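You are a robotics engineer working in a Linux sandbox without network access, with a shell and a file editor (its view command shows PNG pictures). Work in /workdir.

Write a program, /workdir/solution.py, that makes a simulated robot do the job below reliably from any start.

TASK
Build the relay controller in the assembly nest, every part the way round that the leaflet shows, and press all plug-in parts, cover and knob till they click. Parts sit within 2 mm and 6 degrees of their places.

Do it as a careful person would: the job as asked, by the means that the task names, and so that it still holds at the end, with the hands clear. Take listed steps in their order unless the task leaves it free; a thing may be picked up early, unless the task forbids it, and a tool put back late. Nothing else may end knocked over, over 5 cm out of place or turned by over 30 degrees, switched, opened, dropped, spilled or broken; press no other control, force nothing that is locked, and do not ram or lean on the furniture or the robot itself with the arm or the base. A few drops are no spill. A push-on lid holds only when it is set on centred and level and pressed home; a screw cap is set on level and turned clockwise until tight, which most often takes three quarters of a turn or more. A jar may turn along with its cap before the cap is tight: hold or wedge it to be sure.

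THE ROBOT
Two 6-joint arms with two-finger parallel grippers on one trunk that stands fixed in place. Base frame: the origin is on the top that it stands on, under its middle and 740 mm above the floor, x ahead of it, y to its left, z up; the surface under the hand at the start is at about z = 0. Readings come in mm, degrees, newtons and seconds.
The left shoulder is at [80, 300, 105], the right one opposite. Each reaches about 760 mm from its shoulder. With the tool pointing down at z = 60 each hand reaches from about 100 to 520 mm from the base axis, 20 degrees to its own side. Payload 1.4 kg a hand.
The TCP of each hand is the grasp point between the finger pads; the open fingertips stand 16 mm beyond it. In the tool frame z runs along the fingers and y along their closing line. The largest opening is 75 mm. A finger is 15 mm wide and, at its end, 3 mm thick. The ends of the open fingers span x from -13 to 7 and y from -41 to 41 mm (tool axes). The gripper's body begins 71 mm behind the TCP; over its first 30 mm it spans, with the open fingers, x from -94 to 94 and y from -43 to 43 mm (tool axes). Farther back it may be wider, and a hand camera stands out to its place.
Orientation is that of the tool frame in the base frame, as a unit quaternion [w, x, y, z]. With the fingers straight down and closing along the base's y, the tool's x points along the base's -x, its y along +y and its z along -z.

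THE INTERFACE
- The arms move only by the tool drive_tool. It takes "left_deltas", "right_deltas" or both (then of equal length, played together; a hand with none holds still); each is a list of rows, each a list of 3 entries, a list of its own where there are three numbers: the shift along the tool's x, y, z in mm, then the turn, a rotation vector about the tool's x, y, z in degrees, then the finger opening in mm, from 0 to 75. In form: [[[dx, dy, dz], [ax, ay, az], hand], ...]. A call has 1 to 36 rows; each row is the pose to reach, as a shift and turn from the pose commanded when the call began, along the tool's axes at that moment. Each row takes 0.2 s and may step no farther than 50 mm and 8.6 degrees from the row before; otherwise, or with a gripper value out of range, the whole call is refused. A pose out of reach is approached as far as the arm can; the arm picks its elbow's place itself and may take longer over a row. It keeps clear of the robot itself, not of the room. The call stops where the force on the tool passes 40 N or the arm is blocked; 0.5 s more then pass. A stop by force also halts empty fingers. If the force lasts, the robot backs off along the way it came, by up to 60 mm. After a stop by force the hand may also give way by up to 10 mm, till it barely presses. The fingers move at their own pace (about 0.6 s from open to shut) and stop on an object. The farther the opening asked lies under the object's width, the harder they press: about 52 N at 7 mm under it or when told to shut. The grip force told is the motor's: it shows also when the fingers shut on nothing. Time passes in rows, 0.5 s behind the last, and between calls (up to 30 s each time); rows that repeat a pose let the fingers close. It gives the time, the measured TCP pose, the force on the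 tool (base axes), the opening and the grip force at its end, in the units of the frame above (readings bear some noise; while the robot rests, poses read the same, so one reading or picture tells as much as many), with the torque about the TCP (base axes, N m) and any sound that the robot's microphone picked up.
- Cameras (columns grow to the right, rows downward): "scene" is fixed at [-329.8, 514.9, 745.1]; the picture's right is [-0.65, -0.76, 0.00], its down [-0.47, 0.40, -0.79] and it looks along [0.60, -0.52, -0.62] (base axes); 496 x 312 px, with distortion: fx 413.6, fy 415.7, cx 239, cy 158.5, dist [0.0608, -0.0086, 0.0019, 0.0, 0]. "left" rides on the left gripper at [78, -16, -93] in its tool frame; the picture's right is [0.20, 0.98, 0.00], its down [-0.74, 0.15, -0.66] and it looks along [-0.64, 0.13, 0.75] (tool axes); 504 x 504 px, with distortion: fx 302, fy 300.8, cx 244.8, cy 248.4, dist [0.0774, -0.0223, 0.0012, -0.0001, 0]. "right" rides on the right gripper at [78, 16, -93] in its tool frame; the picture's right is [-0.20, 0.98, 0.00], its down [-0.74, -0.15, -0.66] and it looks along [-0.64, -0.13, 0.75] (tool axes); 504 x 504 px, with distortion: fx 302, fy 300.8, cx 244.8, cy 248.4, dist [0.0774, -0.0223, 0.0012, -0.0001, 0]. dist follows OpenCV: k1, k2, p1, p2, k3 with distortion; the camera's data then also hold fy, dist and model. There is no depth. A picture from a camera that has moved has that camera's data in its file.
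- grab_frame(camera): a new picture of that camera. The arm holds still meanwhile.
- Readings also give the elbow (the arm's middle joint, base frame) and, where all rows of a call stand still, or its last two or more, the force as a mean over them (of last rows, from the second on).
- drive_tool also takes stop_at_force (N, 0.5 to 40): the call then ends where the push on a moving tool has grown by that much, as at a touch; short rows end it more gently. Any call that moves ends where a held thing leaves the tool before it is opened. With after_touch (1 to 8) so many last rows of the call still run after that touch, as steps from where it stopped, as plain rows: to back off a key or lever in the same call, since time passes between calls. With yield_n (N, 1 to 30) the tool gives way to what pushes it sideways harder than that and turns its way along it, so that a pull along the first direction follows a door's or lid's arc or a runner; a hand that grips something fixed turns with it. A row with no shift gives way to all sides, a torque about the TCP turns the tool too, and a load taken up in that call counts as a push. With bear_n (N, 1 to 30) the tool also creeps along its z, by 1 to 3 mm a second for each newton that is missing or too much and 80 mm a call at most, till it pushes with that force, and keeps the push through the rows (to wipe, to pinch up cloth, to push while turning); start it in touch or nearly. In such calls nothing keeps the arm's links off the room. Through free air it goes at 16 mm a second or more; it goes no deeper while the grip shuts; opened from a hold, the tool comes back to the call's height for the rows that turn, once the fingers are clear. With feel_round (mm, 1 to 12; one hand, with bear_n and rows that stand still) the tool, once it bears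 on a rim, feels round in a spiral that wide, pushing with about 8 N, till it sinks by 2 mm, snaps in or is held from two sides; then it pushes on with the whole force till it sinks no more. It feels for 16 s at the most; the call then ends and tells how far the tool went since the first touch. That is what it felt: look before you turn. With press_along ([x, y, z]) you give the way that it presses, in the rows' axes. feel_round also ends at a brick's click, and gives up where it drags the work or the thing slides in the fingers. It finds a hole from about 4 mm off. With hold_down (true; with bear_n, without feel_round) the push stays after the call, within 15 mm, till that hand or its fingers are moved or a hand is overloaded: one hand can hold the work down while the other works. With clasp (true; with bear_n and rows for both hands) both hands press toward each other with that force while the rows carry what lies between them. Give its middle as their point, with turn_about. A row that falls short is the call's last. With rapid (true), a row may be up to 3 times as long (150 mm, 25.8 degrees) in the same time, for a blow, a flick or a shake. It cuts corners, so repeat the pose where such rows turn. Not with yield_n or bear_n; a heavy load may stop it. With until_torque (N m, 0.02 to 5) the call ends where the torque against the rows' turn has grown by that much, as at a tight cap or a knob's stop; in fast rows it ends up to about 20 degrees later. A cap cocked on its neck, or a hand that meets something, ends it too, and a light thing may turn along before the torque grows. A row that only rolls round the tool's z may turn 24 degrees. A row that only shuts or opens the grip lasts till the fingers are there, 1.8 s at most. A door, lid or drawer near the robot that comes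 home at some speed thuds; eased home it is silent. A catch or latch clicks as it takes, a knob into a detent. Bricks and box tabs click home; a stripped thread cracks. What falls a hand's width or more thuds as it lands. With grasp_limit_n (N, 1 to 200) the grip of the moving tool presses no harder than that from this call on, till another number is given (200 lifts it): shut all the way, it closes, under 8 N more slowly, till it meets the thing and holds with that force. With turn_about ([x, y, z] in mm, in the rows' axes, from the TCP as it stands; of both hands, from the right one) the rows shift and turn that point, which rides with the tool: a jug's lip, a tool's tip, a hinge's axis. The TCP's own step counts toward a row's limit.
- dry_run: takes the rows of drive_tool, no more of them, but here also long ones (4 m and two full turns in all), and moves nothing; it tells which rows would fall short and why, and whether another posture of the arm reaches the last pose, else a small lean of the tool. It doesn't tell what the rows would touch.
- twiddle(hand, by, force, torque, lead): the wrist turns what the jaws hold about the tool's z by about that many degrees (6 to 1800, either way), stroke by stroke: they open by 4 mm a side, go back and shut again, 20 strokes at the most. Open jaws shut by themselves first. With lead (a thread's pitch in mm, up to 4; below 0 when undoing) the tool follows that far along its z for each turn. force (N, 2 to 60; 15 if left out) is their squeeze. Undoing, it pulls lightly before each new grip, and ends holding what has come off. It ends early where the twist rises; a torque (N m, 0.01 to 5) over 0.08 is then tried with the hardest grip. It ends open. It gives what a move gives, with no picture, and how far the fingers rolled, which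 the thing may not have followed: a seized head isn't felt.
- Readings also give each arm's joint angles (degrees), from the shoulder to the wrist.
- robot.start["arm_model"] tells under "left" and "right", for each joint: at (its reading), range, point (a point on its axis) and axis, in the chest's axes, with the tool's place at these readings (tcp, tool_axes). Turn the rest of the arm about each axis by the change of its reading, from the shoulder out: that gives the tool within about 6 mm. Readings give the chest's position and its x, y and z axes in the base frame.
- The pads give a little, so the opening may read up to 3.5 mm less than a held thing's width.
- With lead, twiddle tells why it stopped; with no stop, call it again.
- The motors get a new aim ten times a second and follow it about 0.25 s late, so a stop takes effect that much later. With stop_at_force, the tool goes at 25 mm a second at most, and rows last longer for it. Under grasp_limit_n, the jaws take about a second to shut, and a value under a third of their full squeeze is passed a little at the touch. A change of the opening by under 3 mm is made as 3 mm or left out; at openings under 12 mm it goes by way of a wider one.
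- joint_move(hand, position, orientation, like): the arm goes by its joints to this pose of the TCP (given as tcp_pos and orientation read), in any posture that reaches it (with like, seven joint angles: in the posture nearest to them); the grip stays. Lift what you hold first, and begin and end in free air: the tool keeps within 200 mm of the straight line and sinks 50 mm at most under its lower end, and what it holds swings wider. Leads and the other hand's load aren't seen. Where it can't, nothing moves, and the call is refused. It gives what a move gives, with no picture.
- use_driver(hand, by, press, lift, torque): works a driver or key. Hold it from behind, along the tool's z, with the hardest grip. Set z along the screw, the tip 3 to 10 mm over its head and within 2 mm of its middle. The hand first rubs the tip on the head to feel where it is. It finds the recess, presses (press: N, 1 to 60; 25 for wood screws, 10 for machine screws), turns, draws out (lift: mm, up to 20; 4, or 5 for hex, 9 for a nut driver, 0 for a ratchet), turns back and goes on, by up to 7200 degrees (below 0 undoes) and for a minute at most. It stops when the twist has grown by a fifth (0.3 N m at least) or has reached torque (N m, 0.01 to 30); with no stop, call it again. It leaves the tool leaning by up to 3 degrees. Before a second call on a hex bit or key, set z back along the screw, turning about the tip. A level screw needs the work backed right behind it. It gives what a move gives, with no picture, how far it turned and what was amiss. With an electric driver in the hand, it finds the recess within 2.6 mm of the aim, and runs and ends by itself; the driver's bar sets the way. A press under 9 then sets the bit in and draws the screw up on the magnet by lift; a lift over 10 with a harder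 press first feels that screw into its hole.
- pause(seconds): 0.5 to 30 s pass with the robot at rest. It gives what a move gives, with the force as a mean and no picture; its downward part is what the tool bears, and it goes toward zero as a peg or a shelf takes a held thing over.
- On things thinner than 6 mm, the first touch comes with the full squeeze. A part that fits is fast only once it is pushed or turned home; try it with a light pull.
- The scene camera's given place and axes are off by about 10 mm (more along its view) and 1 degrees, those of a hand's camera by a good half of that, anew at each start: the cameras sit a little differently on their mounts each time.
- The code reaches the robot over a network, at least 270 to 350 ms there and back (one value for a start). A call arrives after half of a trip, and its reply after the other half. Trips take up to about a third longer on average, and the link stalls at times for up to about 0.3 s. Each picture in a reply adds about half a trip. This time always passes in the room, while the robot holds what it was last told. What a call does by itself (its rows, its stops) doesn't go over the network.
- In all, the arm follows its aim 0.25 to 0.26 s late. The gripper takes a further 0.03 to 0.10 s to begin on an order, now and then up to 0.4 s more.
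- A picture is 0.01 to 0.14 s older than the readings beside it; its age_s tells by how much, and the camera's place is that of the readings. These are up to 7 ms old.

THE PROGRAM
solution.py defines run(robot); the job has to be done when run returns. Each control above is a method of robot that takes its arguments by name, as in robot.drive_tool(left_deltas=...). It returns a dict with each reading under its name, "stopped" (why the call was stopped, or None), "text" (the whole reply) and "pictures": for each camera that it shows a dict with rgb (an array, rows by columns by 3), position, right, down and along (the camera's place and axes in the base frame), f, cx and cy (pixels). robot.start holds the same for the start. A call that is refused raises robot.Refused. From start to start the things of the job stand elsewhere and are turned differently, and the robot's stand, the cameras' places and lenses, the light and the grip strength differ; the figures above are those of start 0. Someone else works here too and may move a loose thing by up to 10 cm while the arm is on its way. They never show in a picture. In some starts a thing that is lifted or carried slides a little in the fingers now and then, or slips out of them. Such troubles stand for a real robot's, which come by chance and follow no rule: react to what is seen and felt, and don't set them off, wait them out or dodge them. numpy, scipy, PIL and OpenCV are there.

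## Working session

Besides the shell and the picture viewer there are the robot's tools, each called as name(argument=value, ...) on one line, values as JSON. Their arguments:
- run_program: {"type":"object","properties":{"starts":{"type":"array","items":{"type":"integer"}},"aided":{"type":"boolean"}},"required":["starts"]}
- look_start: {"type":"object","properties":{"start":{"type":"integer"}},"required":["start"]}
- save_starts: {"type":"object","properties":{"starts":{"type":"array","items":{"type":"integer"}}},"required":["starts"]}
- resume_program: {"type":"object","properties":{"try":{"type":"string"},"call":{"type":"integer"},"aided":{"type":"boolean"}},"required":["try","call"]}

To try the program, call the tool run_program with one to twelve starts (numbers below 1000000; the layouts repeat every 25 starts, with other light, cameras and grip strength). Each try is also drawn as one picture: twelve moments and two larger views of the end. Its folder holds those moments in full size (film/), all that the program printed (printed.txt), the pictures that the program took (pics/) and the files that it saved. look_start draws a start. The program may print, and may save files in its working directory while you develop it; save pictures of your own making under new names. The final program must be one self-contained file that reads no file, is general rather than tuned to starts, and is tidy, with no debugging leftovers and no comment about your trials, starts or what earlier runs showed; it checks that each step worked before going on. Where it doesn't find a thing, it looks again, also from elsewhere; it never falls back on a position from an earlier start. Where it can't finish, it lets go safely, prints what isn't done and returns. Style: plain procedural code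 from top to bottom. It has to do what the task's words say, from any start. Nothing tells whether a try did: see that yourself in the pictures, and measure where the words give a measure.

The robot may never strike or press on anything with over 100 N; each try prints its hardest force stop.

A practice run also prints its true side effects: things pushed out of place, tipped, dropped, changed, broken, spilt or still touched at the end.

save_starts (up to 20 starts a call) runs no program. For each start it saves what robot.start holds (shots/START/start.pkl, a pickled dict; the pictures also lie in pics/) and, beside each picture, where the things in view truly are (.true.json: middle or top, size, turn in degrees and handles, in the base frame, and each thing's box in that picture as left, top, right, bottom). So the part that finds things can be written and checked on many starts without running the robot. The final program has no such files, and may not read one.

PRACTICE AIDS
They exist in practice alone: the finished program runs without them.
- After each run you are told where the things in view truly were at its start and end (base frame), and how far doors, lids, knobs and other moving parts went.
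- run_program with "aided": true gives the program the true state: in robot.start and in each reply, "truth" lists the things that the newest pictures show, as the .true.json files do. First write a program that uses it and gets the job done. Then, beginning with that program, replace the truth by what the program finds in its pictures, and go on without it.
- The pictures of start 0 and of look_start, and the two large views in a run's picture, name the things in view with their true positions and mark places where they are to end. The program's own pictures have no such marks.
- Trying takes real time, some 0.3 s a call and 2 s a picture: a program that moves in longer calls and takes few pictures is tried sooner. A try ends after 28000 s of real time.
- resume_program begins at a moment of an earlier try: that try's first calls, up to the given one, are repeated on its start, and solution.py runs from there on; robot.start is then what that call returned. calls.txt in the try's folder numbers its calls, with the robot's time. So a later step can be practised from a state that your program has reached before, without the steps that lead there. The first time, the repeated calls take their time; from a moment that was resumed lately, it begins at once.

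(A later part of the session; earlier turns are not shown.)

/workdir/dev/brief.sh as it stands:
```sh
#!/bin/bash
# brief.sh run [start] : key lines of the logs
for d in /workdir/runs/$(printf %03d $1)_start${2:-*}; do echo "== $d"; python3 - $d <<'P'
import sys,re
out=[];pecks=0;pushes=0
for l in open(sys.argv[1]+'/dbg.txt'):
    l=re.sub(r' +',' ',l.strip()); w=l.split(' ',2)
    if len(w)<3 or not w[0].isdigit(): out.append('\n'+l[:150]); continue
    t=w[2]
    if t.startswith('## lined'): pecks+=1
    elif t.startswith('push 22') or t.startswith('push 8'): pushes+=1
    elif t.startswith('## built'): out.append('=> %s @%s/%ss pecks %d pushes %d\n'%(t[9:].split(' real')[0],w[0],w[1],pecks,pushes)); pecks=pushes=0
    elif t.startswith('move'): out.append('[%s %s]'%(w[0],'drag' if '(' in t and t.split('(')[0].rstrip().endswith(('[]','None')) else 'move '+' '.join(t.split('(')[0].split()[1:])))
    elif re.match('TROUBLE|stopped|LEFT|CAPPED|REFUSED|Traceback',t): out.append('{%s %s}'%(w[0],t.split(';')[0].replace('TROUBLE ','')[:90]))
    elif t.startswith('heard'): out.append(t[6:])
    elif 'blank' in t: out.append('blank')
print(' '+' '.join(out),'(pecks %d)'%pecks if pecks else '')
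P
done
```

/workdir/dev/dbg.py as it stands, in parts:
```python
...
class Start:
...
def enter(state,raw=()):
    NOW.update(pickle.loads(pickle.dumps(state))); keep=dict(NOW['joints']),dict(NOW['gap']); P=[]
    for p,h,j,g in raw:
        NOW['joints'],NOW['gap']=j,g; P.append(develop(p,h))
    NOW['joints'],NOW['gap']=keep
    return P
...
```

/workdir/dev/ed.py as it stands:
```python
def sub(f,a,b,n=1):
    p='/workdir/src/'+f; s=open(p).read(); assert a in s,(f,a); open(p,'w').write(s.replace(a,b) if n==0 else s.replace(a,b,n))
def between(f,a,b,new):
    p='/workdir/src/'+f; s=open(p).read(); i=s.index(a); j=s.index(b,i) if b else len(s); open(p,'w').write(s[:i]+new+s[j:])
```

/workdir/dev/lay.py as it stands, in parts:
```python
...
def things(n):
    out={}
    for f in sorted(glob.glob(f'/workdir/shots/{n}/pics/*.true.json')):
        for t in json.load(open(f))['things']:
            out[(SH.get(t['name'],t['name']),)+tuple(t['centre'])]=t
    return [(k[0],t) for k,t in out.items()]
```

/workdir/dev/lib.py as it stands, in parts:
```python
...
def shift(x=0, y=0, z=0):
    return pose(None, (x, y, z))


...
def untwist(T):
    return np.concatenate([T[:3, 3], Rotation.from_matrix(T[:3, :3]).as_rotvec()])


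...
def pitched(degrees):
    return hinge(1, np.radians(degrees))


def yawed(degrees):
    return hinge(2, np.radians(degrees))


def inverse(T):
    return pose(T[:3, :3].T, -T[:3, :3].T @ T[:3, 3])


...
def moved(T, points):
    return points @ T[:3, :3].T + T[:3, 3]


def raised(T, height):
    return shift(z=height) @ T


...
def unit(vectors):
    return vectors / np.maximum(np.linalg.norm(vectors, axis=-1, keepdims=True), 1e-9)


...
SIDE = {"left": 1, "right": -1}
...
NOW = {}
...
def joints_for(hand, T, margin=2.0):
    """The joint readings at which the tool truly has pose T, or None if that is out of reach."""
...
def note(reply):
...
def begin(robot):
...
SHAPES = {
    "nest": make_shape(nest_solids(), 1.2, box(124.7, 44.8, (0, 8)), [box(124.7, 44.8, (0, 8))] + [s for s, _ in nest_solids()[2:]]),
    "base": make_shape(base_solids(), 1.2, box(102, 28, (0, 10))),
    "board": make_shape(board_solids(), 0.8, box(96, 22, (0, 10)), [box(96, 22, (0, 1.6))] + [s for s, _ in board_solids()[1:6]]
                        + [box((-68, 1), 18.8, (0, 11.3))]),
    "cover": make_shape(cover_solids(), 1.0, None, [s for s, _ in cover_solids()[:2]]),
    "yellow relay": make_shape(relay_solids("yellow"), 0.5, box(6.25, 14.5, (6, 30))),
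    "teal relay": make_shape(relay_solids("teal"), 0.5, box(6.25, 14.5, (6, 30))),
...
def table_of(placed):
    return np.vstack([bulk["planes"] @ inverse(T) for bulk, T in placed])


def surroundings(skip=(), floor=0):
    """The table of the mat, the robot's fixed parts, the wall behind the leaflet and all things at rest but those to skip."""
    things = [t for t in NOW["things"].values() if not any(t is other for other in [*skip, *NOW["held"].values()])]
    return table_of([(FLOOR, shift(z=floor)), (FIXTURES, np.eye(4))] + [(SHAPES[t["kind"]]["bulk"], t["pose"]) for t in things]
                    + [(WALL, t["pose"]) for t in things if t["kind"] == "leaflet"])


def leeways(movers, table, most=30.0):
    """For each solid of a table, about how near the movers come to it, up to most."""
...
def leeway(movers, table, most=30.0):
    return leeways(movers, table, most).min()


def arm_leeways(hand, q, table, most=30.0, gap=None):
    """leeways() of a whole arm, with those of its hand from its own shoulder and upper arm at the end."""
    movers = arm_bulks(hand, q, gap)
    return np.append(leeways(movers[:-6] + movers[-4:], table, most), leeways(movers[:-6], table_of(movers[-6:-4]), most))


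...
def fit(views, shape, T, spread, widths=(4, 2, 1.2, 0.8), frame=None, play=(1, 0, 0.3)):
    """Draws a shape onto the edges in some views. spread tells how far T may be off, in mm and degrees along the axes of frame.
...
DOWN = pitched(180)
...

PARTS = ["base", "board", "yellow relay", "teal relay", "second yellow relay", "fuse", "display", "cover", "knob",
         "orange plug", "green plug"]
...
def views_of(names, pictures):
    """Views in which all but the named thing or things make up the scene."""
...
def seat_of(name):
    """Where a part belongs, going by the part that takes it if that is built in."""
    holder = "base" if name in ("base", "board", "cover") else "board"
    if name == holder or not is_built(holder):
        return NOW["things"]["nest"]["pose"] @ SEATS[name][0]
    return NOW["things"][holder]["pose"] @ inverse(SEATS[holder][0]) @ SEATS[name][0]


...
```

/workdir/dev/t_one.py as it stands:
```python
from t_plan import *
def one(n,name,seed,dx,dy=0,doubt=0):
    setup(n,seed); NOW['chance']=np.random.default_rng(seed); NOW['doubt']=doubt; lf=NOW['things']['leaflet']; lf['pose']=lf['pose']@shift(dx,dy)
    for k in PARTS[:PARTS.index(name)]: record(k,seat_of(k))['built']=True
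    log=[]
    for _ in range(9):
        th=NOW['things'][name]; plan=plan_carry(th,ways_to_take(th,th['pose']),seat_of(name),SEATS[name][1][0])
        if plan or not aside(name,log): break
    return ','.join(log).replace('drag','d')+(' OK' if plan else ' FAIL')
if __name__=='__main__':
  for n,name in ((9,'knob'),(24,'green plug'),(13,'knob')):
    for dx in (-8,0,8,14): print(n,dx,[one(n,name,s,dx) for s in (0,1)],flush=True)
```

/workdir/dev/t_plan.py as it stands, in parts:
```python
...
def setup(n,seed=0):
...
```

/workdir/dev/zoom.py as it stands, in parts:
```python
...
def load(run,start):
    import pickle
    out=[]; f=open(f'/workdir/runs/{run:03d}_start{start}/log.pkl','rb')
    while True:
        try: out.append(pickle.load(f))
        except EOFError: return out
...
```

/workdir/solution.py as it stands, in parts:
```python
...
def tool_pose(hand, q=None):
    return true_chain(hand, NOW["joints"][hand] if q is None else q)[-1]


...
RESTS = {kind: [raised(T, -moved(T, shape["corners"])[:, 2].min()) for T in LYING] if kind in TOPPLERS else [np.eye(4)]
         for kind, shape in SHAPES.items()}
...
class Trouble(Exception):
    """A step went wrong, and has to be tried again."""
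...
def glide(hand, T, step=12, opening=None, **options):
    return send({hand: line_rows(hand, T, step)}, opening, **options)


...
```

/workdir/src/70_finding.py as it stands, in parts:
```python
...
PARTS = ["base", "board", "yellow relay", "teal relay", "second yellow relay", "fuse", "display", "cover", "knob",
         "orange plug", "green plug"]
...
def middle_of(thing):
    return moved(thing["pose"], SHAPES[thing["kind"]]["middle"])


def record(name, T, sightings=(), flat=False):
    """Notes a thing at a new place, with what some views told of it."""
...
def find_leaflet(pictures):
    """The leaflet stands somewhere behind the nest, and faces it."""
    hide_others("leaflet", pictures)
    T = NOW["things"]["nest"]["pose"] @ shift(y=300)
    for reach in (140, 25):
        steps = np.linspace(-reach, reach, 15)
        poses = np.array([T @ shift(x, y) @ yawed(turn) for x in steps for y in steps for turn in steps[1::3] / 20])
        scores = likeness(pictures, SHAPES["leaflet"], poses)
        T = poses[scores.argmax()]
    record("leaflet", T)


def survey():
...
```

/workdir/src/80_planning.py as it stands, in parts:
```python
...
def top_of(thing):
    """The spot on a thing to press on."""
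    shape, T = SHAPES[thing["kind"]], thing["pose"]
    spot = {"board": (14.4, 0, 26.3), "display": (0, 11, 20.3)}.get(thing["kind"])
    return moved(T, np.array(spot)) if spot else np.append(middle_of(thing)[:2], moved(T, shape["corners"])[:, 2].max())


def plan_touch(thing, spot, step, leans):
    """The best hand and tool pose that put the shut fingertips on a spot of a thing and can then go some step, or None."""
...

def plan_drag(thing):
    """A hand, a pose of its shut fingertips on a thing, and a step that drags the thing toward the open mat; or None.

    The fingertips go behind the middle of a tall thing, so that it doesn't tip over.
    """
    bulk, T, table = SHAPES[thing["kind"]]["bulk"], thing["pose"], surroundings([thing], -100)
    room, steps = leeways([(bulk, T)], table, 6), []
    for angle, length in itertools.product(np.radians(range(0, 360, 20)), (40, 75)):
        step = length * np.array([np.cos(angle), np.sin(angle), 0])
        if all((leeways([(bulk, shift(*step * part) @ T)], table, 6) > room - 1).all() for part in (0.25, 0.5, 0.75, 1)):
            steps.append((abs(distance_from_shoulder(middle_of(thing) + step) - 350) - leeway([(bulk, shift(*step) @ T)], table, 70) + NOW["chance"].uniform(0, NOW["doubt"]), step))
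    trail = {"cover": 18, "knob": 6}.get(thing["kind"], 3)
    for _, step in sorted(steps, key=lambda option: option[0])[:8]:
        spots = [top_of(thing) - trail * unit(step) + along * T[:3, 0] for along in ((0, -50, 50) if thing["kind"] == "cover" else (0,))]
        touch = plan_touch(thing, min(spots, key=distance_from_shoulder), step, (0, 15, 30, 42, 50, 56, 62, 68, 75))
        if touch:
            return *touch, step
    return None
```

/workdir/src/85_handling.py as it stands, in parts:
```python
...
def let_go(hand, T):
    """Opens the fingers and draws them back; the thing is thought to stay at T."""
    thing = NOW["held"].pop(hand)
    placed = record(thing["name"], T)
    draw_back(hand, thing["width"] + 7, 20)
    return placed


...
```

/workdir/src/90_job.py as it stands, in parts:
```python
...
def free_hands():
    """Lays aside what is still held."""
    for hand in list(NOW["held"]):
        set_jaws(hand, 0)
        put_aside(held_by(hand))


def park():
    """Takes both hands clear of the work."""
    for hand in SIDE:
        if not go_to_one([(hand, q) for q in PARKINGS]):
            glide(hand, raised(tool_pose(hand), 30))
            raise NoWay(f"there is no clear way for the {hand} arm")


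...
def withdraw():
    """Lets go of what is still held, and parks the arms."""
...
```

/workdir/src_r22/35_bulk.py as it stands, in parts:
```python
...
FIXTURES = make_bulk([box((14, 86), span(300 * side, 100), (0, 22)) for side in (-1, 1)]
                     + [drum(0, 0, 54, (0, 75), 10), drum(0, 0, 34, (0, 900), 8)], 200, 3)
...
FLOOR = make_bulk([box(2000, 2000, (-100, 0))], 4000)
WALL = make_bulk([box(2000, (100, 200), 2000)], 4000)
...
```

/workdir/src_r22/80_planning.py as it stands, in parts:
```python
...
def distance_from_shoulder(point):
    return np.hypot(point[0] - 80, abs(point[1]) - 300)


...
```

```bash
cd /workdir/dev && sed -n 43,76p ../src/35_bulk.py; python - <<'E'
from dbg import *
from lay import things
import glob,gc
for d in sorted(glob.glob('../runs/02[12]_start*')):
    run,n=int(d[8:11]),int(d.split('start')[1])
    L=load(run,n); begin(Start(L)); raw=[]
    for name,k,r in L[1:]:
        if name=='grab_frame': raw.append((r['pictures'][k['camera']],k['camera'],dict(NOW['joints']),dict(NOW['gap'])))
        elif name=='mark': st=r; break
        elif isinstance(r,dict) and 'left_tcp_pos' in r: note(r)
    P=enter(st,raw); del L; gc.collect()
    t=[t for k,t in things(n%25) if k=='leaflet']
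    if t:
        T=shift(*t[0]['centre'][:2])@yawed(t[0]['yaw']); lf=NOW['things']['leaflet']['pose']
        N=NOW['things']['nest']['pose']
        F,q,s=fit(views_of('leaflet',P),SHAPES['leaflet'],lf,(10,10,1,.3,.3,2),(9,6,4,2.5,1.4,.8),play=(2,0,.5))
        print(n,np.round(untwist(inverse(T)@lf)[[0,1,5]]*[1,1,57]),np.round(untwist(inverse(T)@F)*[1,1,1,57,57,57]),'%.2f'%q,len(s),N[:2,3].round())
E
```

```text
def arm_bulks(hand, q, gap=None):
    frames = true_chain(hand, q)
    return gripper_bulks(hand, frames[-1], NOW["gap"][hand] if gap is None else gap) + held_bulks(hand, frames[-1]) + link_bulks(frames)


def table_of(placed):
    return np.vstack([bulk["planes"] @ inverse(T) for bulk, T in placed])


def surroundings(skip=(), floor=0):
    """The table of the mat, the robot's fixed parts, the wall behind the leaflet and all things at rest but those to skip."""
    things = [t for t in NOW["things"].values() if not any(t is other for other in [*skip, *NOW["held"].values()])]
    return table_of([(FLOOR, shift(z=floor)), (FIXTURES, np.eye(4))] + [(SHAPES[t["kind"]]["bulk"], t["pose"]) for t in things]
                    + [(WALL, t["pose"]) for t in things if t["kind"] == "leaflet"])


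def leeways(movers, table, most=30.0):
    """For each solid of a table, about how near the movers come to it, up to most."""
    gaps = np.full(len(table), float(most))
    for bulk, T in movers:
        near = np.flatnonzero((table @ (T @ bulk["middle"])).max(1) < bulk["radius"] + most)
        if len(near):
            gaps[near] = np.minimum(gaps[near], (table[near] @ T @ bulk["skin"]).max(1).min(1) - bulk["padding"])
    return gaps


def leeway(movers, table, most=30.0):
    return leeways(movers, table, most).min()


def arm_leeways(hand, q, table, most=30.0, gap=None):
    """leeways() of a whole arm, with those of its hand from its own shoulder and upper arm at the end."""
    movers = arm_bulks(hand, q, gap)
    return np.append(leeways(movers[:-6] + movers[-4:], table, most), leeways(movers[:-6], table_of(movers[-6:-4]), most))
200 [ -2. -10.   1.] [-5. -9.  1. -0. -0.  0.] 0.87 8 [293. -66.]
202 [ 7. -4. -2.] [ 2. -6.  1. -1.  0.  0.] 0.86 7 [370. 161.]
203 [ 7. -4.  1.] [ 4. -4.  1. -1.  0.  1.] 0.86 8 [371. 161.]
209 [ -4. -15.  -1.] [ -1. -13.   1.  -0.  -1.  -1.] 0.82 7 [ 391. -195.]
215 [ 5. -4. -3.] [-2. -5.  1. -0.  0.  0.] 0.87 9 [298.  31.]
222 [4. 0. 1.] [ 0. -0.  1. -1. -0. -0.] 0.87 9 [302. -69.]
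303 [ 6. -3.  1.] [ 3. -3.  1. -1.  0.  1.] 0.85 8 [372. 161.]
305 [ 3.  1. -1.] [ 5.  4.  0. -1.  0. -0.] 0.86 9 [307. 229.]
309 [ -5. -12.   1.] [ -1. -15.   1.  -0.  -1.  -1.] 0.83 7 [ 390. -195.]
312 [-4. -2.  2.] [-9. -4.  0. -2.  0.  1.] 0.87 8 [299. 234.]
315 [ 7.  2. -3.] [-0. -3.  1. -0.  0.  0.] 0.87 8 [300.  29.]
317 [-8.  9.  1.] [-5.  8.  1. -2.  0.  0.] 0.86 7 [387. 159.]
```

```bash
cd /workdir/dev && python - <<'E'
from ed import *
sub('70_finding.py','''        T = poses[scores.argmax()]
    record("leaflet", T)
''','''        T = poses[scores.argmax()]
    fitted, quality, _ = fit(views_of("leaflet", pictures), SHAPES["leaflet"], T, (10, 10, 1, 0.3, 0.3, 2), (9, 6, 4, 2.5, 1.4, 0.8), play=(2, 0, 0.5))
    record("leaflet", fitted if quality > 0.6 else T)
''')
between('80_planning.py','def plan_drag',None,'''def plan_drag(thing):
    """A hand, a pose of its shut fingertips on a thing, and a step that drags the thing toward the open mat; or None.

    The fingertips go behind the middle of a tall thing, so that it doesn't tip over.
    """
    bulk, T, table = SHAPES[thing["kind"]]["bulk"], thing["pose"], surroundings([thing], -100)
    room, steps = leeways([(bulk, T)], table, 6), []
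    for angle, length in itertools.product(np.radians(range(0, 360, 20)), (40, 75)):
        step = length * np.array([np.cos(angle), np.sin(angle), 0])
        if all((leeways([(bulk, shift(*step * part) @ T)], table, 6) > room - 1).all() for part in (0.25, 0.5, 0.75, 1)):
            far, back = distance_from_shoulder(middle_of(thing) + step), moved(inverse(NOW["things"]["nest"]["pose"]), middle_of(thing) + step)[1]
            cost = max(far - 350, 250 - far, 0) + 0.7 * max(back - 100, 0) - leeway([(bulk, shift(*step) @ T)], table, 70)
            steps.append((cost + NOW["chance"].uniform(0, NOW["doubt"]), step))
    trail = {"cover": 18, "knob": 6}.get(thing["kind"], 3)
    for _, step in sorted(steps, key=lambda option: option[0])[:8]:
        spots = [top_of(thing) - trail * unit(step) + along * T[:3, 0] for along in ((0, -50, 50) if thing["kind"] == "cover" else (0,))]
        touch = plan_touch(thing, min(spots, key=distance_from_shoulder), step, (0, 15, 30, 42, 50, 56, 62, 68, 75))
        if touch:
            return *touch, step
    return None
''')
E
cd .. && ./build.sh exp/full.py && cd dev && python - <<'E'
from t_one import *
for dx in (8,14): print(24,dx,[one(24,'green plug',s,dx) for s in (0,1)],flush=True)
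setup(9); th=NOW['things']['knob']
for k in PARTS[:8]: record(k,seat_of(k))['built']=True
lf=NOW['things']['leaflet']; tab=table_of([(SHAPES['leaflet']['bulk'],lf['pose'])]); table=surroundings([th])
spot=top_of(th)+(5,0,0); res=[]
for lean,bearing,roll in itertools.product((42,50,56,62,68,75),range(-60,61,10),range(0,360,15)):
    hand='right'; heading = np.degrees(np.arctan2(spot[1] - 300 * SIDE[hand], spot[0] - 60))
    T = shift(*spot) @ yawed(heading + bearing) @ pitched(-lean) @ yawed(roll) @ DOWN @ shift(z=-16)
    qs=[joints_for(hand,raised(T,h),1) for h in (3,20)]
    if all(q is not None for q in qs):
        a=min(arm_leeways(hand,q,tab,40,0)[0] for q in qs); b=min(arm_leeways(hand,q,table[:1],40,0)[0] for q in qs)
        if b>3: res.append((round(a),round(b),lean,bearing,roll,round(np.degrees(qs[0][2]))))
print(len(res),sorted(res)[::-1][:14])
E
```

```text
24 8 ['d14,move OK', 'd14,move OK']
24 14 ['d14,move OK', 'd14,move OK']
105 [(9, 6, 68, 20, 270, 50), (7, 6, 68, 20, 285, 47), (5, 8, 68, 20, 300, 46), (-8, 11, 62, 10, 315, 46), (-9, 15, 62, 10, 285, 51), (-9, 15, 62, 10, 270, 55), (-9, 14, 62, 10, 300, 48), (-9, 6, 68, 40, 90, 58), (-9, 6, 68, 10, 270, 62), (-10, 17, 56, 10, 270, 44), (-10, 15, 62, 40, 90, 51), (-10, 6, 56, 10, 255, 49), (-11, 15, 62, 40, 75, 47), (-11, 8, 68, 10, 300, 58)]
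```

```bash
cd /workdir/dev && python - <<'E'
from ed import *
between('35_bulk.py','def surroundings','def leeways','''def surroundings(skip=(), floor=0):
    """The table of the mat, the robot's fixed parts, the wall behind the leaflet and all things at rest but those to skip.

    The leaflet is only card: the more often a step has failed, the nearer to it the hands may come.
    """
    tables = [table_of([(FLOOR, shift(z=floor)), (FIXTURES, np.eye(4))])]
    for thing in NOW["things"].values():
        if not any(thing is other for other in [*skip, *NOW["held"].values()]):
            tables.append(table_of([(SHAPES[thing["kind"]]["bulk"], thing["pose"])]))
            if thing["kind"] == "leaflet":
                tables[-1:] = tables[-1] + (0, 0, 0, NOW["doubt"] / 5), table_of([(WALL, thing["pose"])])
    return np.vstack(tables)


''')
E
cd .. && ./build.sh exp/full.py && cd dev && python - <<'E'
from t_one import *
for dx in (8,14): print(9,dx,[one(9,'knob',0,dx,0,d) for d in (12,24,40)],flush=True)
E
cat logger.py ../exp/full.py; grep -n "def load" -A12 zoom.py; ls -la ../runs/022_start303 | head -20; du -sh ../runs; df -h /workdir | tail -1; free -m
```

```text
9 8 ['STUCK FAIL', 'd68,d42,d42,d29 OK', 'd68,d42,d42 OK']
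9 14 ['STUCK FAIL', 'd68,d62,d42,d29 OK', 'd68,d56,d29 OK']
# ---- development logging
import pickle as _pk, time as _tm, traceback as _tb
np.set_printoptions(precision=2,suppress=True,linewidth=200)
class Logged:
    def __init__(s,r): s.r=r; s.start=r.start; s.Refused=r.Refused; s.n=0; s.f=open('log.pkl','wb'); _pk.dump(('start',{},r.start),s.f); s.t0=_tm.time()
    def mark(s,tag):
        _pk.dump(('mark',dict(tag=tag,call=s.n),{k:v for k,v in NOW.items() if k!='robot'}),s.f); s.f.flush()
        say('##',tag,'real',round(_tm.time()-s.t0),'cpu',round(_tm.process_time()))
    def __getattr__(s,name):
        def f(**k):
            try: r=getattr(s.r,name)(**k)
            except s.Refused as e:
                _pk.dump((name,k,str(e)),s.f); s.f.flush(); say('REFUSED',name,e); raise
            s.n+=1; _pk.dump((name,k,r),s.f); s.f.flush(); return r
        return f
def restore(robot,run,start,tag):
    f=open(f'/workdir/runs/{run:03d}_start{start}/log.pkl','rb')
    while True:
        n,k,r=_pk.load(f)
        if n=='mark' and k['tag']==tag: break
    NOW.clear(); NOW.update(r,robot=robot); robot.n=k['call']
_dbg=open('dbg.txt','w')
def say(*a): print('%4d %5.0f'%(NOW['robot'].n,NOW['reply']['t']),*a,file=_dbg,flush=True)
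def mark(tag): NOW['robot'].mark(tag)
class Capped(BaseException): pass
_send=send
def send(*a,**k):
    if NOW['reply']['t']>CAP: raise Capped()
    return _send(*a,**k)
CAP=1800
_run=run
def run(robot):
    try: _run(Logged(robot))
    except Capped: say('CAPPED')
    except Exception: say(_tb.format_exc())
    mark('end')
29:def load(run,start):
30-    import pickle
31-    out=[]; f=open(f'/workdir/runs/{run:03d}_start{start}/log.pkl','rb')
32-    while True:
33-        try: out.append(pickle.load(f))
34-        except EOFError: return out
35-def frames(run,start):
36-    return [dict(r['pictures'][k['camera']],hand=k['camera'],call=i) for i,(n,k,r) in enumerate(load(run,start)) if n=='grab_frame']
total 299624
drwxr-xr-x  4 agent agent      4096 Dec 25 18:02 .
drwxr-xr-x 71 agent agent      4096 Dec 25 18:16 ..
-rw-r--r--  1 agent agent     23661 Jan  1  1970 calls.txt
-rw-r--r--  1 agent agent     60021 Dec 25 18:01 dbg.txt
drwxr-xr-x  2 agent agent      4096 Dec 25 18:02 film
-rw-r--r--  1 agent agent   1366326 Jan  1  1970 film.png
-rw-r--r--  1 agent agent 305184381 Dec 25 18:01 log.pkl
drwxr-xr-x  2 agent agent     32768 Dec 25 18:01 pics
-rw-r--r--  1 agent agent         0 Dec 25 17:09 printed.txt
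-rw-r--r--  1 agent agent    118243 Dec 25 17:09 solution.py
7.8G	../runs
/dev/vda        252G  9.4G   72G  12% /
               total        used        free      shared  buff/cache   available
Mem:            3984         338        1819          13        2067        3645
Swap:              0           0           0
```

```bash
cd /workdir/dev && python - <<'E'
from ed import *
between('85_handling.py','def held_by','def reach','''def sunk(thing, T):
    """Where a thing would first touch something if it sank straight down from T."""
    table = surroundings([thing])
    while leeway([(SHAPES[thing["kind"]]["bulk"], T)], table) > 0.5:
        T = raised(T, -1)
    return T


def held_by(hand):
    """The thing that a hand holds. If it has slipped out, it is thought to lie below the hand."""
    thing = NOW["held"][hand]
    if NOW["gap"][hand] < 0.5 * thing["width"]:
        T = tool_pose(hand) @ thing["grip"]
        del NOW["held"][hand]
        record(thing["name"], sunk(thing, T if T[2, 2] > 0.9 else shift(*T[:3, 3]) @ RESTS[thing["kind"]][0]))
        raise Trouble(f"the {thing['name']} slipped out of the fingers")
    return thing


''')
between('90_job.py','def withdraw','def run','''def withdraw():
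    """Lets go of what is still held, if need be right where it is, and parks the arms."""
    for attempt in range(6):
        try:
            for hand, thing in list(NOW["held"].items()) if attempt > 2 else []:
                T = sunk(thing, tool_pose(hand) @ thing["grip"])
                if attempt == 3:
                    glide(hand, T @ inverse(thing["grip"]))
                let_go(hand, T)
            free_hands()
            return park()
        except (Trouble, NOW["robot"].Refused) as trouble:
            print(f"Withdrawing: {trouble}")


''')
E
cd .. && sed -i 's/CAP=1800/CAP=2200/' exp/full.py && ./build.sh exp/full.py && python -m pyflakes solution.py 2>/dev/null | head; cp -r src src_r24
```

```text
(no output)
```

run_program(starts=[403,404,407,408,409,410,413,414,417,418,423,424])

```text
start 403: the program ran to its end; ended at 1965 s after 964 calls; force stops 1, the hardest at 40 N; side effects: none; picture: runs/024_start403/film.png
truly, at the start (base frame, mm): dark grey housing base middle [332.0, 391.0, 7.0], turned 33.0 degrees; blue main board middle [620.0, 334.0, 13.0], turned -134.0 degrees; yellow plug-in relay middle [432.0, 141.0, 13.0], turned -45.0 degrees; teal plug-in relay middle [112.0, 195.0, 7.0], turned -114.0 degrees; yellow plug-in relay middle [422.0, 32.0, 7.0], turned -22.0 degrees; red fuse carrier middle [384.0, 193.0, 13.0], turned 10.0 degrees; green terminal plug middle [481.0, 171.0, 7.0], turned 68.0 degrees; orange terminal plug middle [179.0, 222.0, 7.0], turned 126.0 degrees; small display board middle [238.0, -136.0, 18.0], turned 35.0 degrees; pale grey housing cover middle [772.0, 282.0, 20.0], turned -105.0 degrees; black knob middle [231.0, -240.0, 8.0], turned -138.0 degrees; finished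 goods bin middle [258.0, -428.0, 30.0], turned -135.0 degrees; foam kit tray middle [184.0, -28.0, 7.0], turned -135.0 degrees; controller leaflet middle [556.0, -34.0, 133.0], turned -134.0 degrees
truly, at the end (base frame, mm): dark grey housing base middle [381.0, 162.0, 15.0], turned -135.0 degrees; blue main board middle [378.0, 159.0, 27.0], turned -135.0 degrees; green terminal plug middle [440.0, 222.0, 38.0], turned -134.0 degrees; orange terminal plug middle [316.0, 97.0, 38.0], turned -135.0 degrees; pale grey housing cover middle [378.0, 159.0, 37.0], turned -135.0 degrees; black knob middle [336.0, 134.0, 64.0], turned -133.0 degrees; finished goods bin middle [258.0, -428.0, 30.0], turned -135.0 degrees; foam kit tray middle [184.0, -28.0, 7.0], turned -135.0 degrees
The relay controller is built.

start 404: the program ran to its end; ended at 1181 s after 571 calls; force stops 0; side effects: none; picture: runs/024_start404/film.png
truly, at the start (base frame, mm): dark grey housing base middle [262.0, 307.0, 7.0], turned -151.0 degrees; blue main board middle [650.0, 398.0, 13.0], turned 31.0 degrees; yellow plug-in relay middle [478.0, 70.0, 7.0], turned -149.0 degrees; teal plug-in relay middle [154.0, 111.0, 7.0], turned 127.0 degrees; yellow plug-in relay middle [346.0, -22.0, 7.0], turned 66.0 degrees; red fuse carrier middle [141.0, -205.0, 5.0], turned 51.0 degrees; green terminal plug middle [258.0, 72.0, 7.0], turned -46.0 degrees; small display board middle [255.0, -130.0, 18.0], turned 49.0 degrees; pale grey housing cover middle [614.0, 201.0, 20.0], turned -137.0 degrees; black knob middle [396.0, 67.0, 8.0], turned 161.0 degrees; finished goods bin middle [258.0, -428.0, 30.0], turned -135.0 degrees; foam kit tray middle [184.0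, -28.0, 7.0], turned -135.0 degrees; controller leaflet middle [582.0, -45.0, 133.0], turned -135.0 degrees
truly, at the end (base frame, mm): dark grey housing base middle [381.0, 163.0, 15.0], turned -135.0 degrees; green terminal plug middle [441.0, 221.0, 38.0], turned -135.0 degrees; orange terminal plug middle [316.0, 97.0, 38.0], turned -135.0 degrees; pale grey housing cover middle [378.0, 159.0, 37.0], turned -135.0 degrees; black knob middle [336.0, 134.0, 64.0], turned -143.0 degrees; finished goods bin middle [258.0, -428.0, 30.0], turned -135.0 degrees; foam kit tray middle [184.0, -28.0, 7.0], turned -135.0 degrees
The relay controller is built.

start 407: the program ran to its end; ended at 1185 s after 632 calls; force stops 0; side effects: none; picture: runs/024_start407/film.png
truly, at the start (base frame, mm): dark grey housing base middle [445.0, 426.0, 7.0], turned -121.0 degrees; blue main board middle [584.0, 308.0, 13.0], turned -132.0 degrees; teal plug-in relay middle [186.0, -179.0, 7.0], turned -98.0 degrees; yellow plug-in relay middle [500.0, 150.0, 7.0], turned -17.0 degrees; red fuse carrier middle [429.0, 91.0, 5.0], turned 162.0 degrees; green terminal plug middle [310.0, 274.0, 7.0], turned 148.0 degrees; small display board middle [236.0, 195.0, 18.0], turned -55.0 degrees; pale grey housing cover middle [768.0, 303.0, 20.0], turned 7.0 degrees; black knob middle [249.0, -171.0, 8.0], turned -50.0 degrees; finished goods bin middle [258.0, -428.0, 30.0], turned -135.0 degrees; foam kit tray middle [184.0, -28.0, 7.0], turned -135.0 degrees; controller leaflet middle [567.0, -41.0, 133.0], turned -136.0 degrees
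truly, at the end (base frame, mm): dark grey housing base middle [382.0, 162.0, 15.0], turned -135.0 degrees; blue main board middle [378.0, 159.0, 27.0], turned -135.0 degrees; green terminal plug middle [440.0, 221.0, 38.0], turned -134.0 degrees; pale grey housing cover middle [378.0, 159.0, 37.0], turned -135.0 degrees; black knob middle [336.0, 133.0, 64.0], turned 92.0 degrees; finished goods bin middle [258.0, -428.0, 30.0], turned -135.0 degrees; foam kit tray middle [184.0, -28.0, 7.0], turned -135.0 degrees
The relay controller is built.

start 408: the program ran to its end; ended at 1207 s after 585 calls; force stops 0; side effects: none; picture: runs/024_start408/film.png
truly, at the start (base frame, mm): dark grey housing base middle [485.0, 452.0, 7.0], turned -81.0 degrees; blue main board middle [590.0, 286.0, 13.0], turned -134.0 degrees; yellow plug-in relay middle [391.0, 162.0, 15.0], turned 168.0 degrees; teal plug-in relay middle [349.0, 206.0, 12.0], turned 135.0 degrees; yellow plug-in relay middle [438.0, 74.0, 7.0], turned -103.0 degrees; red fuse carrier middle [52.0, -92.0, 5.0], turned 126.0 degrees; green terminal plug middle [234.0, -153.0, 7.0], turned -73.0 degrees; orange terminal plug middle [201.0, 132.0, 7.0], turned -135.0 degrees; small display board middle [379.0, 14.0, 18.0], turned -153.0 degrees; pale grey housing cover middle [799.0, 255.0, 20.0], turned 148.0 degrees; black knob middle [272.0, 157.0, 8.0], turned 45.0 degrees; finished goods bin middle [258.0, -428.0, 30.0], turned -135.0 degrees; foam kit tray middle [184.0, -28.0, 7.0], turned -135.0 degrees; controller leaflet middle [563.0, -60.0, 133.0], turned -136.0 degrees
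truly, at the end (base frame, mm): dark grey housing base middle [381.0, 162.0, 15.0], turned -135.0 degrees; blue main board middle [378.0, 159.0, 27.0], turned -135.0 degrees; green terminal plug middle [440.0, 221.0, 38.0], turned -134.0 degrees; orange terminal plug middle [316.0, 96.0, 38.0], turned -134.0 degrees; pale grey housing cover middle [378.0, 159.0, 37.0], turned -135.0 degrees; black knob middle [335.0, 133.0, 64.0], turned 154.0 degrees; finished goods bin middle [258.0, -428.0, 30.0], turned -135.0 degrees; foam kit tray middle [184.0, -28.0, 7.0], turned -135.0 degrees
The relay controller is built.

start 409: the program ran to its end; ended at 1428 s after 618 calls; force stops 0; side effects: none; picture: runs/024_start409/film.png
truly, at the start (base frame, mm): dark grey housing base middle [233.0, 141.0, 7.0], turned -125.0 degrees; blue main board middle [242.0, -224.0, 13.0], turned -171.0 degrees; yellow plug-in relay middle [421.0, -190.0, 15.0], turned -59.0 degrees; teal plug-in relay middle [761.0, -308.0, 7.0], turned 55.0 degrees; yellow plug-in relay middle [473.0, -471.0, 7.0], turned 21.0 degrees; red fuse carrier middle [448.0, -345.0, 5.0], turned -44.0 degrees; green terminal plug middle [359.0, -320.0, 7.0], turned -81.0 degrees; orange terminal plug middle [534.0, -196.0, 7.0], turned 34.0 degrees; small display board middle [781.0, -450.0, 18.0], turned -87.0 degrees; pale grey housing cover middle [335.0, -16.0, 20.0], turned -180.0 degrees; foam kit tray middle [594.0, -382.0, 7.0], turned -45.0 degrees; controller leaflet middle [574.0, 59.0, 133.0], turned -42.0 degrees
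truly, at the end (base frame, mm): dark grey housing base middle [403.0, -184.0, 15.0], turned -45.0 degrees; blue main board middle [406.0, -187.0, 27.0], turned -45.0 degrees; green terminal plug middle [359.0, -320.0, 7.0], turned -81.0 degrees; orange terminal plug middle [534.0, -196.0, 7.0], turned 34.0 degrees; small display board middle [440.0, -222.0, 47.0], turned -45.0 degrees; pale grey housing cover middle [407.0, -187.0, 37.0], turned -45.0 degrees; foam kit tray middle [594.0, -382.0, 7.0], turned -45.0 degrees
Not built in: knob, orange plug, green plug

start 410: the program ran to its end; ended at 1198 s after 684 calls; force stops 0; side effects: none; picture: runs/024_start410/film.png
truly, at the start (base frame, mm): dark grey housing base middle [317.0, 247.0, 7.0], turned 64.0 degrees; blue main board middle [454.0, 461.0, 13.0], turned -15.0 degrees; yellow plug-in relay middle [410.0, 188.0, 15.0], turned 158.0 degrees; teal plug-in relay middle [394.0, 99.0, 12.0], turned -46.0 degrees; yellow plug-in relay middle [424.0, 15.0, 7.0], turned -9.0 degrees; red fuse carrier middle [199.0, 130.0, 5.0], turned 58.0 degrees; green terminal plug middle [482.0, 124.0, 7.0], turned 105.0 degrees; orange terminal plug middle [242.0, -248.0, 7.0], turned 72.0 degrees; small display board middle [381.0, -48.0, 18.0], turned 34.0 degrees; pale grey housing cover middle [622.0, 215.0, 20.0], turned -124.0 degrees; black knob middle [311.0, -157.0, 8.0], turned 44.0 degrees; finished goods bin middle [258.0, -428.0, 30.0], turned -135.0 degrees; foam kit tray middle [184.0, -28.0, 7.0], turned -135.0 degrees; controller leaflet middle [612.0, -36.0, 133.0], turned -134.0 degrees
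truly, at the end (base frame, mm): dark grey housing base middle [382.0, 162.0, 15.0], turned -135.0 degrees; green terminal plug middle [441.0, 222.0, 38.0], turned -134.0 degrees; pale grey housing cover middle [379.0, 159.0, 37.0], turned -135.0 degrees; finished goods bin middle [258.0, -428.0, 30.0], turned -135.0 degrees; foam kit tray middle [184.0, -28.0, 7.0], turned -135.0 degrees
The relay controller is built.

start 413: the program ran to its end; ended at 1370 s after 689 calls; force stops 0; side effects: none; picture: runs/024_start413/film.png
truly, at the start (base frame, mm): dark grey housing base middle [90.0, 127.0, 7.0], turned 163.0 degrees; blue main board middle [361.0, 247.0, 13.0], turned -93.0 degrees; yellow plug-in relay middle [417.0, -346.0, 7.0], turned -132.0 degrees; teal plug-in relay middle [197.0, -304.0, 7.0], turned 28.0 degrees; yellow plug-in relay middle [453.0, -82.0, 7.0], turned 139.0 degrees; red fuse carrier middle [348.0, -67.0, 13.0], turned -20.0 degrees; green terminal plug middle [212.0, 3.0, 7.0], turned 0.0 degrees; orange terminal plug middle [440.0, -231.0, 7.0], turned -25.0 degrees; small display board middle [487.0, -453.0, 18.0], turned -86.0 degrees; pale grey housing cover middle [441.0, 197.0, 20.0], turned -86.0 degrees; black knob middle [535.0, -336.0, 8.0], turned 87.0 degrees; foam kit tray middle [300.0, -340.0, 7.0], turned -90.0 degrees; controller leaflet middle [606.0, -90.0, 133.0], turned -88.0 degrees; finished goods bin middle [635.0, -570.0, 30.0], turned -90.0 degrees
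truly, at the end (base frame, mm): dark grey housing base middle [305.0, -65.0, 15.0], turned -90.0 degrees; blue main board middle [305.0, -70.0, 27.0], turned -90.0 degrees; green terminal plug middle [305.0, 18.0, 38.0], turned -90.0 degrees; pale grey housing cover middle [305.0, -70.0, 37.0], turned -90.0 degrees; black knob middle [294.0, -118.0, 64.0], turned -156.0 degrees; foam kit tray middle [300.0, -340.0, 7.0], turned -90.0 degrees
The relay controller is built.

start 414: the program ran to its end; ended at 1249 s after 635 calls; force stops 0; side effects: none; picture: runs/024_start414/film.png
truly, at the start (base frame, mm): dark grey housing base middle [313.0, 410.0, 7.0], turned 72.0 degrees; blue main board middle [614.0, 331.0, 13.0], turned -131.0 degrees; yellow plug-in relay middle [399.0, 108.0, 13.0], turned -45.0 degrees; teal plug-in relay middle [140.0, 169.0, 7.0], turned -174.0 degrees; yellow plug-in relay middle [288.0, 210.0, 7.0], turned 178.0 degrees; red fuse carrier middle [223.0, 244.0, 5.0], turned 34.0 degrees; green terminal plug middle [353.0, 284.0, 7.0], turned -155.0 degrees; orange terminal plug middle [355.0, -5.0, 7.0], turned -138.0 degrees; small display board middle [549.0, 100.0, 18.0], turned -33.0 degrees; pale grey housing cover middle [709.0, 204.0, 20.0], turned -151.0 degrees; black knob middle [239.0, -97.0, 8.0], turned 91.0 degrees; finished goods bin middle [258.0, -428.0, 30.0], turned -135.0 degrees; controller leaflet middle [534.0, -125.0, 133.0], turned -134.0 degrees; foam kit tray middle [184.0, -28.0, 7.0], turned -135.0 degrees
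truly, at the end (base frame, mm): dark grey housing base middle [400.0, 166.0, 22.0], turned -135.0 degrees; blue main board middle [397.0, 163.0, 34.0], turned -135.0 degrees; green terminal plug middle [459.0, 224.0, 45.0], turned -135.0 degrees; orange terminal plug middle [334.0, 101.0, 45.0], turned -135.0 degrees; pale grey housing cover middle [397.0, 163.0, 44.0], turned -136.0 degrees; black knob middle [354.0, 137.0, 71.0], turned -110.0 degrees; finished goods bin middle [258.0, -428.0, 30.0], turned -135.0 degrees; foam kit tray middle [184.0, -28.0, 7.0], turned -135.0 degrees; controller leaflet middle [534.0, -125.0, 133.0], turned -134.0 degrees
The relay controller is built.

start 417: the program ran to its end; ended at 2202 s after 1162 calls; force stops 0; side effects: none; picture: runs/024_start417/film.png
truly, at the start (base frame, mm): dark grey housing base middle [366.0, 347.0, 7.0], turned 167.0 degrees; blue main board middle [637.0, 308.0, 13.0], turned -146.0 degrees; yellow plug-in relay middle [338.0, 125.0, 15.0], turned 3.0 degrees; teal plug-in relay middle [477.0, 125.0, 7.0], turned 130.0 degrees; yellow plug-in relay middle [185.0, 122.0, 7.0], turned 72.0 degrees; red fuse carrier middle [295.0, -84.0, 5.0], turned -42.0 degrees; green terminal plug middle [430.0, 64.0, 7.0], turned -120.0 degrees; orange terminal plug middle [342.0, -51.0, 7.0], turned -128.0 degrees; small display board middle [398.0, -15.0, 18.0], turned -53.0 degrees; pale grey housing cover middle [805.0, 235.0, 20.0], turned 69.0 degrees; black knob middle [252.0, 115.0, 8.0], turned 140.0 degrees; finished goods bin middle [258.0, -428.0, 30.0], turned -135.0 degrees; foam kit tray middle [184.0, -28.0, 7.0], turned -135.0 degrees; controller leaflet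 middle [558.0, -88.0, 133.0], turned -133.0 degrees
truly, at the end (base frame, mm): dark grey housing base middle [382.0, 162.0, 15.0], turned -135.0 degrees; blue main board middle [379.0, 159.0, 27.0], turned -135.0 degrees; yellow plug-in relay middle [421.0, 201.0, 31.0], turned -134.0 degrees; teal plug-in relay middle [408.0, 188.0, 31.0], turned -135.0 degrees; yellow plug-in relay middle [395.0, 175.0, 31.0], turned -135.0 degrees; red fuse carrier middle [384.0, 163.0, 30.0], turned -135.0 degrees; green terminal plug middle [430.0, 64.0, 7.0], turned -120.0 degrees; orange terminal plug middle [342.0, -51.0, 7.0], turned -128.0 degrees; small display board middle [345.0, 125.0, 47.0], turned -135.0 degrees; pale grey housing cover middle [704.0, 323.0, 28.0], turned 48.0 degrees; black knob middle [294.0, 236.0, 8.0], turned -122.0 degrees; finished goods bin middle [258.0, -428.0, 30.0], turned -135.0 degrees; foam kit tray middle [184.0, -28.0, 7.0], turned -135.0 degrees; controller leaflet middle [558.0, -88.0, 133.0], turned -133.0 degrees

start 418: the program ran to its end; ended at 1242 s after 609 calls; force stops 0; side effects: none; picture: runs/024_start418/film.png
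truly, at the start (base frame, mm): dark grey housing base middle [475.0, 429.0, 7.0], turned -63.0 degrees; blue main board middle [618.0, 335.0, 13.0], turned 46.0 degrees; yellow plug-in relay middle [406.0, 61.0, 7.0], turned 38.0 degrees; teal plug-in relay middle [344.0, -226.0, 7.0], turned 24.0 degrees; yellow plug-in relay middle [250.0, 7.0, 7.0], turned 140.0 degrees; red fuse carrier middle [363.0, -66.0, 5.0], turned -141.0 degrees; green terminal plug middle [529.0, 171.0, 7.0], turned 33.0 degrees; orange terminal plug middle [23.0, 97.0, 7.0], turned -47.0 degrees; small display board middle [322.0, 269.0, 18.0], turned -30.0 degrees; pale grey housing cover middle [783.0, 263.0, 20.0], turned -149.0 degrees; black knob middle [230.0, -191.0, 8.0], turned 71.0 degrees; finished goods bin middle [258.0, -428.0, 30.0], turned -135.0 degrees; foam kit tray middle [167.0, -80.0, 7.0], turned -136.0 degrees; controller leaflet middle [607.0, -57.0, 133.0], turned -135.0 degrees
truly, at the end (base frame, mm): dark grey housing base middle [382.0, 162.0, 15.0], turned -135.0 degrees; green terminal plug middle [441.0, 222.0, 38.0], turned -135.0 degrees; orange terminal plug middle [317.0, 97.0, 38.0], turned -134.0 degrees; pale grey housing cover middle [379.0, 159.0, 37.0], turned -135.0 degrees; black knob middle [337.0, 134.0, 64.0], turned 158.0 degrees; finished goods bin middle [258.0, -428.0, 30.0], turned -135.0 degrees; foam kit tray middle [167.0, -80.0, 7.0], turned -136.0 degrees
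The relay controller is built.

start 423: the program ran to its end; ended at 1639 s after 950 calls; force stops 0; side effects: none; picture: runs/024_start423/film.png
truly, at the start (base frame, mm): dark grey housing base middle [177.0, 160.0, 7.0], turned 90.0 degrees; blue main board middle [355.0, 194.0, 13.0], turned 104.0 degrees; yellow plug-in relay middle [316.0, -488.0, 7.0], turned 5.0 degrees; teal plug-in relay middle [434.0, -232.0, 7.0], turned 88.0 degrees; yellow plug-in relay middle [404.0, -499.0, 7.0], turned 152.0 degrees; red fuse carrier middle [318.0, -32.0, 13.0], turned -26.0 degrees; green terminal plug middle [163.0, -87.0, 7.0], turned -32.0 degrees; orange terminal plug middle [256.0, -277.0, 7.0], turned 52.0 degrees; small display board middle [416.0, -366.0, 18.0], turned 118.0 degrees; pale grey housing cover middle [530.0, 239.0, 20.0], turned -72.0 degrees; black knob middle [405.0, -289.0, 8.0], turned -27.0 degrees; controller leaflet middle [601.0, -165.0, 133.0], turned -91.0 degrees; foam kit tray middle [188.0, -335.0, 7.0], turned -85.0 degrees; finished goods bin middle [635.0, -570.0, 30.0], turned -90.0 degrees
truly, at the end (base frame, mm): dark grey housing base middle [305.0, -66.0, 15.0], turned -90.0 degrees; blue main board middle [305.0, -70.0, 27.0], turned -90.0 degrees; green terminal plug middle [304.0, 18.0, 38.0], turned -90.0 degrees; orange terminal plug middle [305.0, -158.0, 38.0], turned -89.0 degrees; pale grey housing cover middle [305.0, -70.0, 37.0], turned -90.0 degrees; black knob middle [293.0, -118.0, 64.0], turned 63.0 degrees; foam kit tray middle [188.0, -335.0, 7.0], turned -85.0 degrees; controller leaflet middle [601.0, -165.0, 133.0], turned -91.0 degrees
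The relay controller is built.

start 424: the program ran to its end; ended at 1205 s after 631 calls; force stops 0; side effects: none; picture: runs/024_start424/film.png
truly, at the start (base frame, mm): dark grey housing base middle [436.0, 465.0, 7.0], turned 38.0 degrees; blue main board middle [571.0, 339.0, 13.0], turned -129.0 degrees; yellow plug-in relay middle [424.0, 201.0, 15.0], turned 26.0 degrees; teal plug-in relay middle [418.0, 72.0, 7.0], turned -45.0 degrees; yellow plug-in relay middle [83.0, 151.0, 7.0], turned -152.0 degrees; red fuse carrier middle [314.0, -96.0, 5.0], turned -108.0 degrees; green terminal plug middle [364.0, -219.0, 7.0], turned -50.0 degrees; orange terminal plug middle [456.0, 12.0, 7.0], turned -169.0 degrees; small display board middle [497.0, 108.0, 18.0], turned 25.0 degrees; pale grey housing cover middle [752.0, 252.0, 20.0], turned -141.0 degrees; black knob middle [258.0, -192.0, 8.0], turned 171.0 degrees; finished goods bin middle [258.0, -428.0, 30.0], turned -135.0 degrees; foam kit tray middle [184.0, -28.0, 7.0], turned -135.0 degrees; controller leaflet middle [575.0, -67.0, 133.0], turned -137.0 degrees
truly, at the end (base frame, mm): dark grey housing base middle [381.0, 162.0, 15.0], turned -135.0 degrees; green terminal plug middle [440.0, 222.0, 38.0], turned -134.0 degrees; orange terminal plug middle [316.0, 96.0, 38.0], turned -134.0 degrees; pale grey housing cover middle [378.0, 159.0, 37.0], turned -135.0 degrees; black knob middle [335.0, 133.0, 64.0], turned -176.0 degrees; finished goods bin middle [258.0, -428.0, 30.0], turned -135.0 degrees; foam kit tray middle [184.0, -28.0, 7.0], turned -135.0 degrees
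The relay controller is built.
```

```bash
cd /workdir/dev; for s in 403 409 414 417 423; do ./brief.sh 24 $s | sed 's/snap => //; s/ pushes [0-9]*//' | tr '\n' ' ' | sed 's/second yellow relay/Y2/g; s/yellow relay/Y/g; s/  */ /g' | cut -c1-1500; echo; done
```

```text
== /workdir/runs/024_start403 [26 move Y] [46 move fuse] [63 move green plug] => base @111/220s pecks 1 => board @152/291s pecks 1 snap {237 stopped: stopped in row 3 (left hand): the force on the tool passed its limit at 40 N (the} => Y @242/447s pecks 4 [247 move teal relay] [269 move teal relay] [286 move teal relay] [303 move teal relay] [320 move teal relay] [337 move teal relay] [354 move teal relay] [371 move teal relay] [388 move teal relay] [405 move teal relay] {418 the teal relay can't be brought to its seat} [422 move teal relay] [439 move teal relay] [456 move teal relay] [473 move teal relay] [490 move teal relay] teal relay @548/1082s pecks 1 [553 move Y2] Y2 @626/1238s pecks 2 fuse @678/1346s pecks 1 display @713/1421s pecks 1 [718 drag] [728 drag] [738 drag] [750 move cover] cover @797/1612s pecks 1 [802 drag] knob @842/1707s pecks 1 [848 move orange plug] orange plug @908/1840s pecks 1 green plug @960/1948s pecks 1 

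== /workdir/runs/024_start409 [26 move Y] => base @74/156s pecks 1 {87 stopped: stopped in row 3 (right hand): the held thing left the tool} {89 the board slipped out of the fingers} => board @128/260s pecks 1 Y @174/358s pecks 1 [179 drag] [189 drag] [199 drag] [209 move teal relay] teal relay @269/584s pecks 1 [274 move Y2] Y2 @332/718s pecks 1 [338 move fuse] [376 move fuse] fuse @426/912s pecks 2 [432 drag] [442 drag] [452 drag] [464 move display] display @511/1106s pecks 1 cover @549/1188s pecks 1 [555 move knob [] None] {555 the knob can't be moved} [559 move knob [] None] {559 the knob can't be moved} [565 drag] {567 the knob isn't where it was} [571 drag] {574 the knob isn't where it was} [578 drag] {580 the knob isn't where it was} [588 drag] {590 the knob isn't where it was} [594 drag] {596 the knob isn't where it was} [600 drag] {602 the knob isn't where it was} [608 drag] {610 the knob isn't where it was} [614 drag] {616 the knob isn't where it was} 

== /workdir/runs/024_start414 [26 move Y2] => base @76/142s pecks 1 [90 move board] => board @127/242s pecks 1 [132 move Y] Y @199/381s pecks 1 [204 move teal relay] teal relay @274/529s pecks 1 Y2 @331/632s pecks 1 [336 move fuse] fuse @395/750s pecks 1 display @429/816s pecks 1 [434 move cover] cover @483/929s pecks 1 knob @516/996s pecks 1 orange plug @564/1096s pecks 1 [569 move green plug] green plug @632/1238s pecks 1 

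== /workdir/runs/024_start417 [26 move Y] [44 move knob] => base @92/181s pecks 1 [97 move board] => board @148/297s pecks 1 Y @194/378s pecks 1 [199 move teal relay] teal relay @281/536s pecks 3 [286 move Y2] Y2 @356/666s pecks 2 fuse @402/742s pecks 1 display @435/804s pecks 1 [440 drag] [450 drag] [460 drag] blank blank blank blank {572 the cover can't be found} blank blank {702 the cover can't be found} blank blank {843 the cover can't be found} blank blank {975 the cover can't be found} blank blank blank blank blank {1118 the cover can't be found} blank {1162 CAPPED} 

== /workdir/runs/024_start423 [26 move fuse] [46 move base] => base @94/186s pecks 1 [99 move board] => board @153/288s pecks 1 Y @196/366s pecks 1 teal relay @240/461s pecks 1 Y2 @307/582s pecks 2 [332 move fuse] fuse @368/701s pecks 1 display @405/776s pecks 1 cover @445/850s pecks 1 knob @476/906s pecks 1 [481 drag] [491 move orange plug] orange plug @551/1067s pecks 1 {724 the green plug doesn't go in} [726 move green plug] {879 the green plug doesn't go in} [881 move green plug] green plug @947/1630s pecks 22 
```

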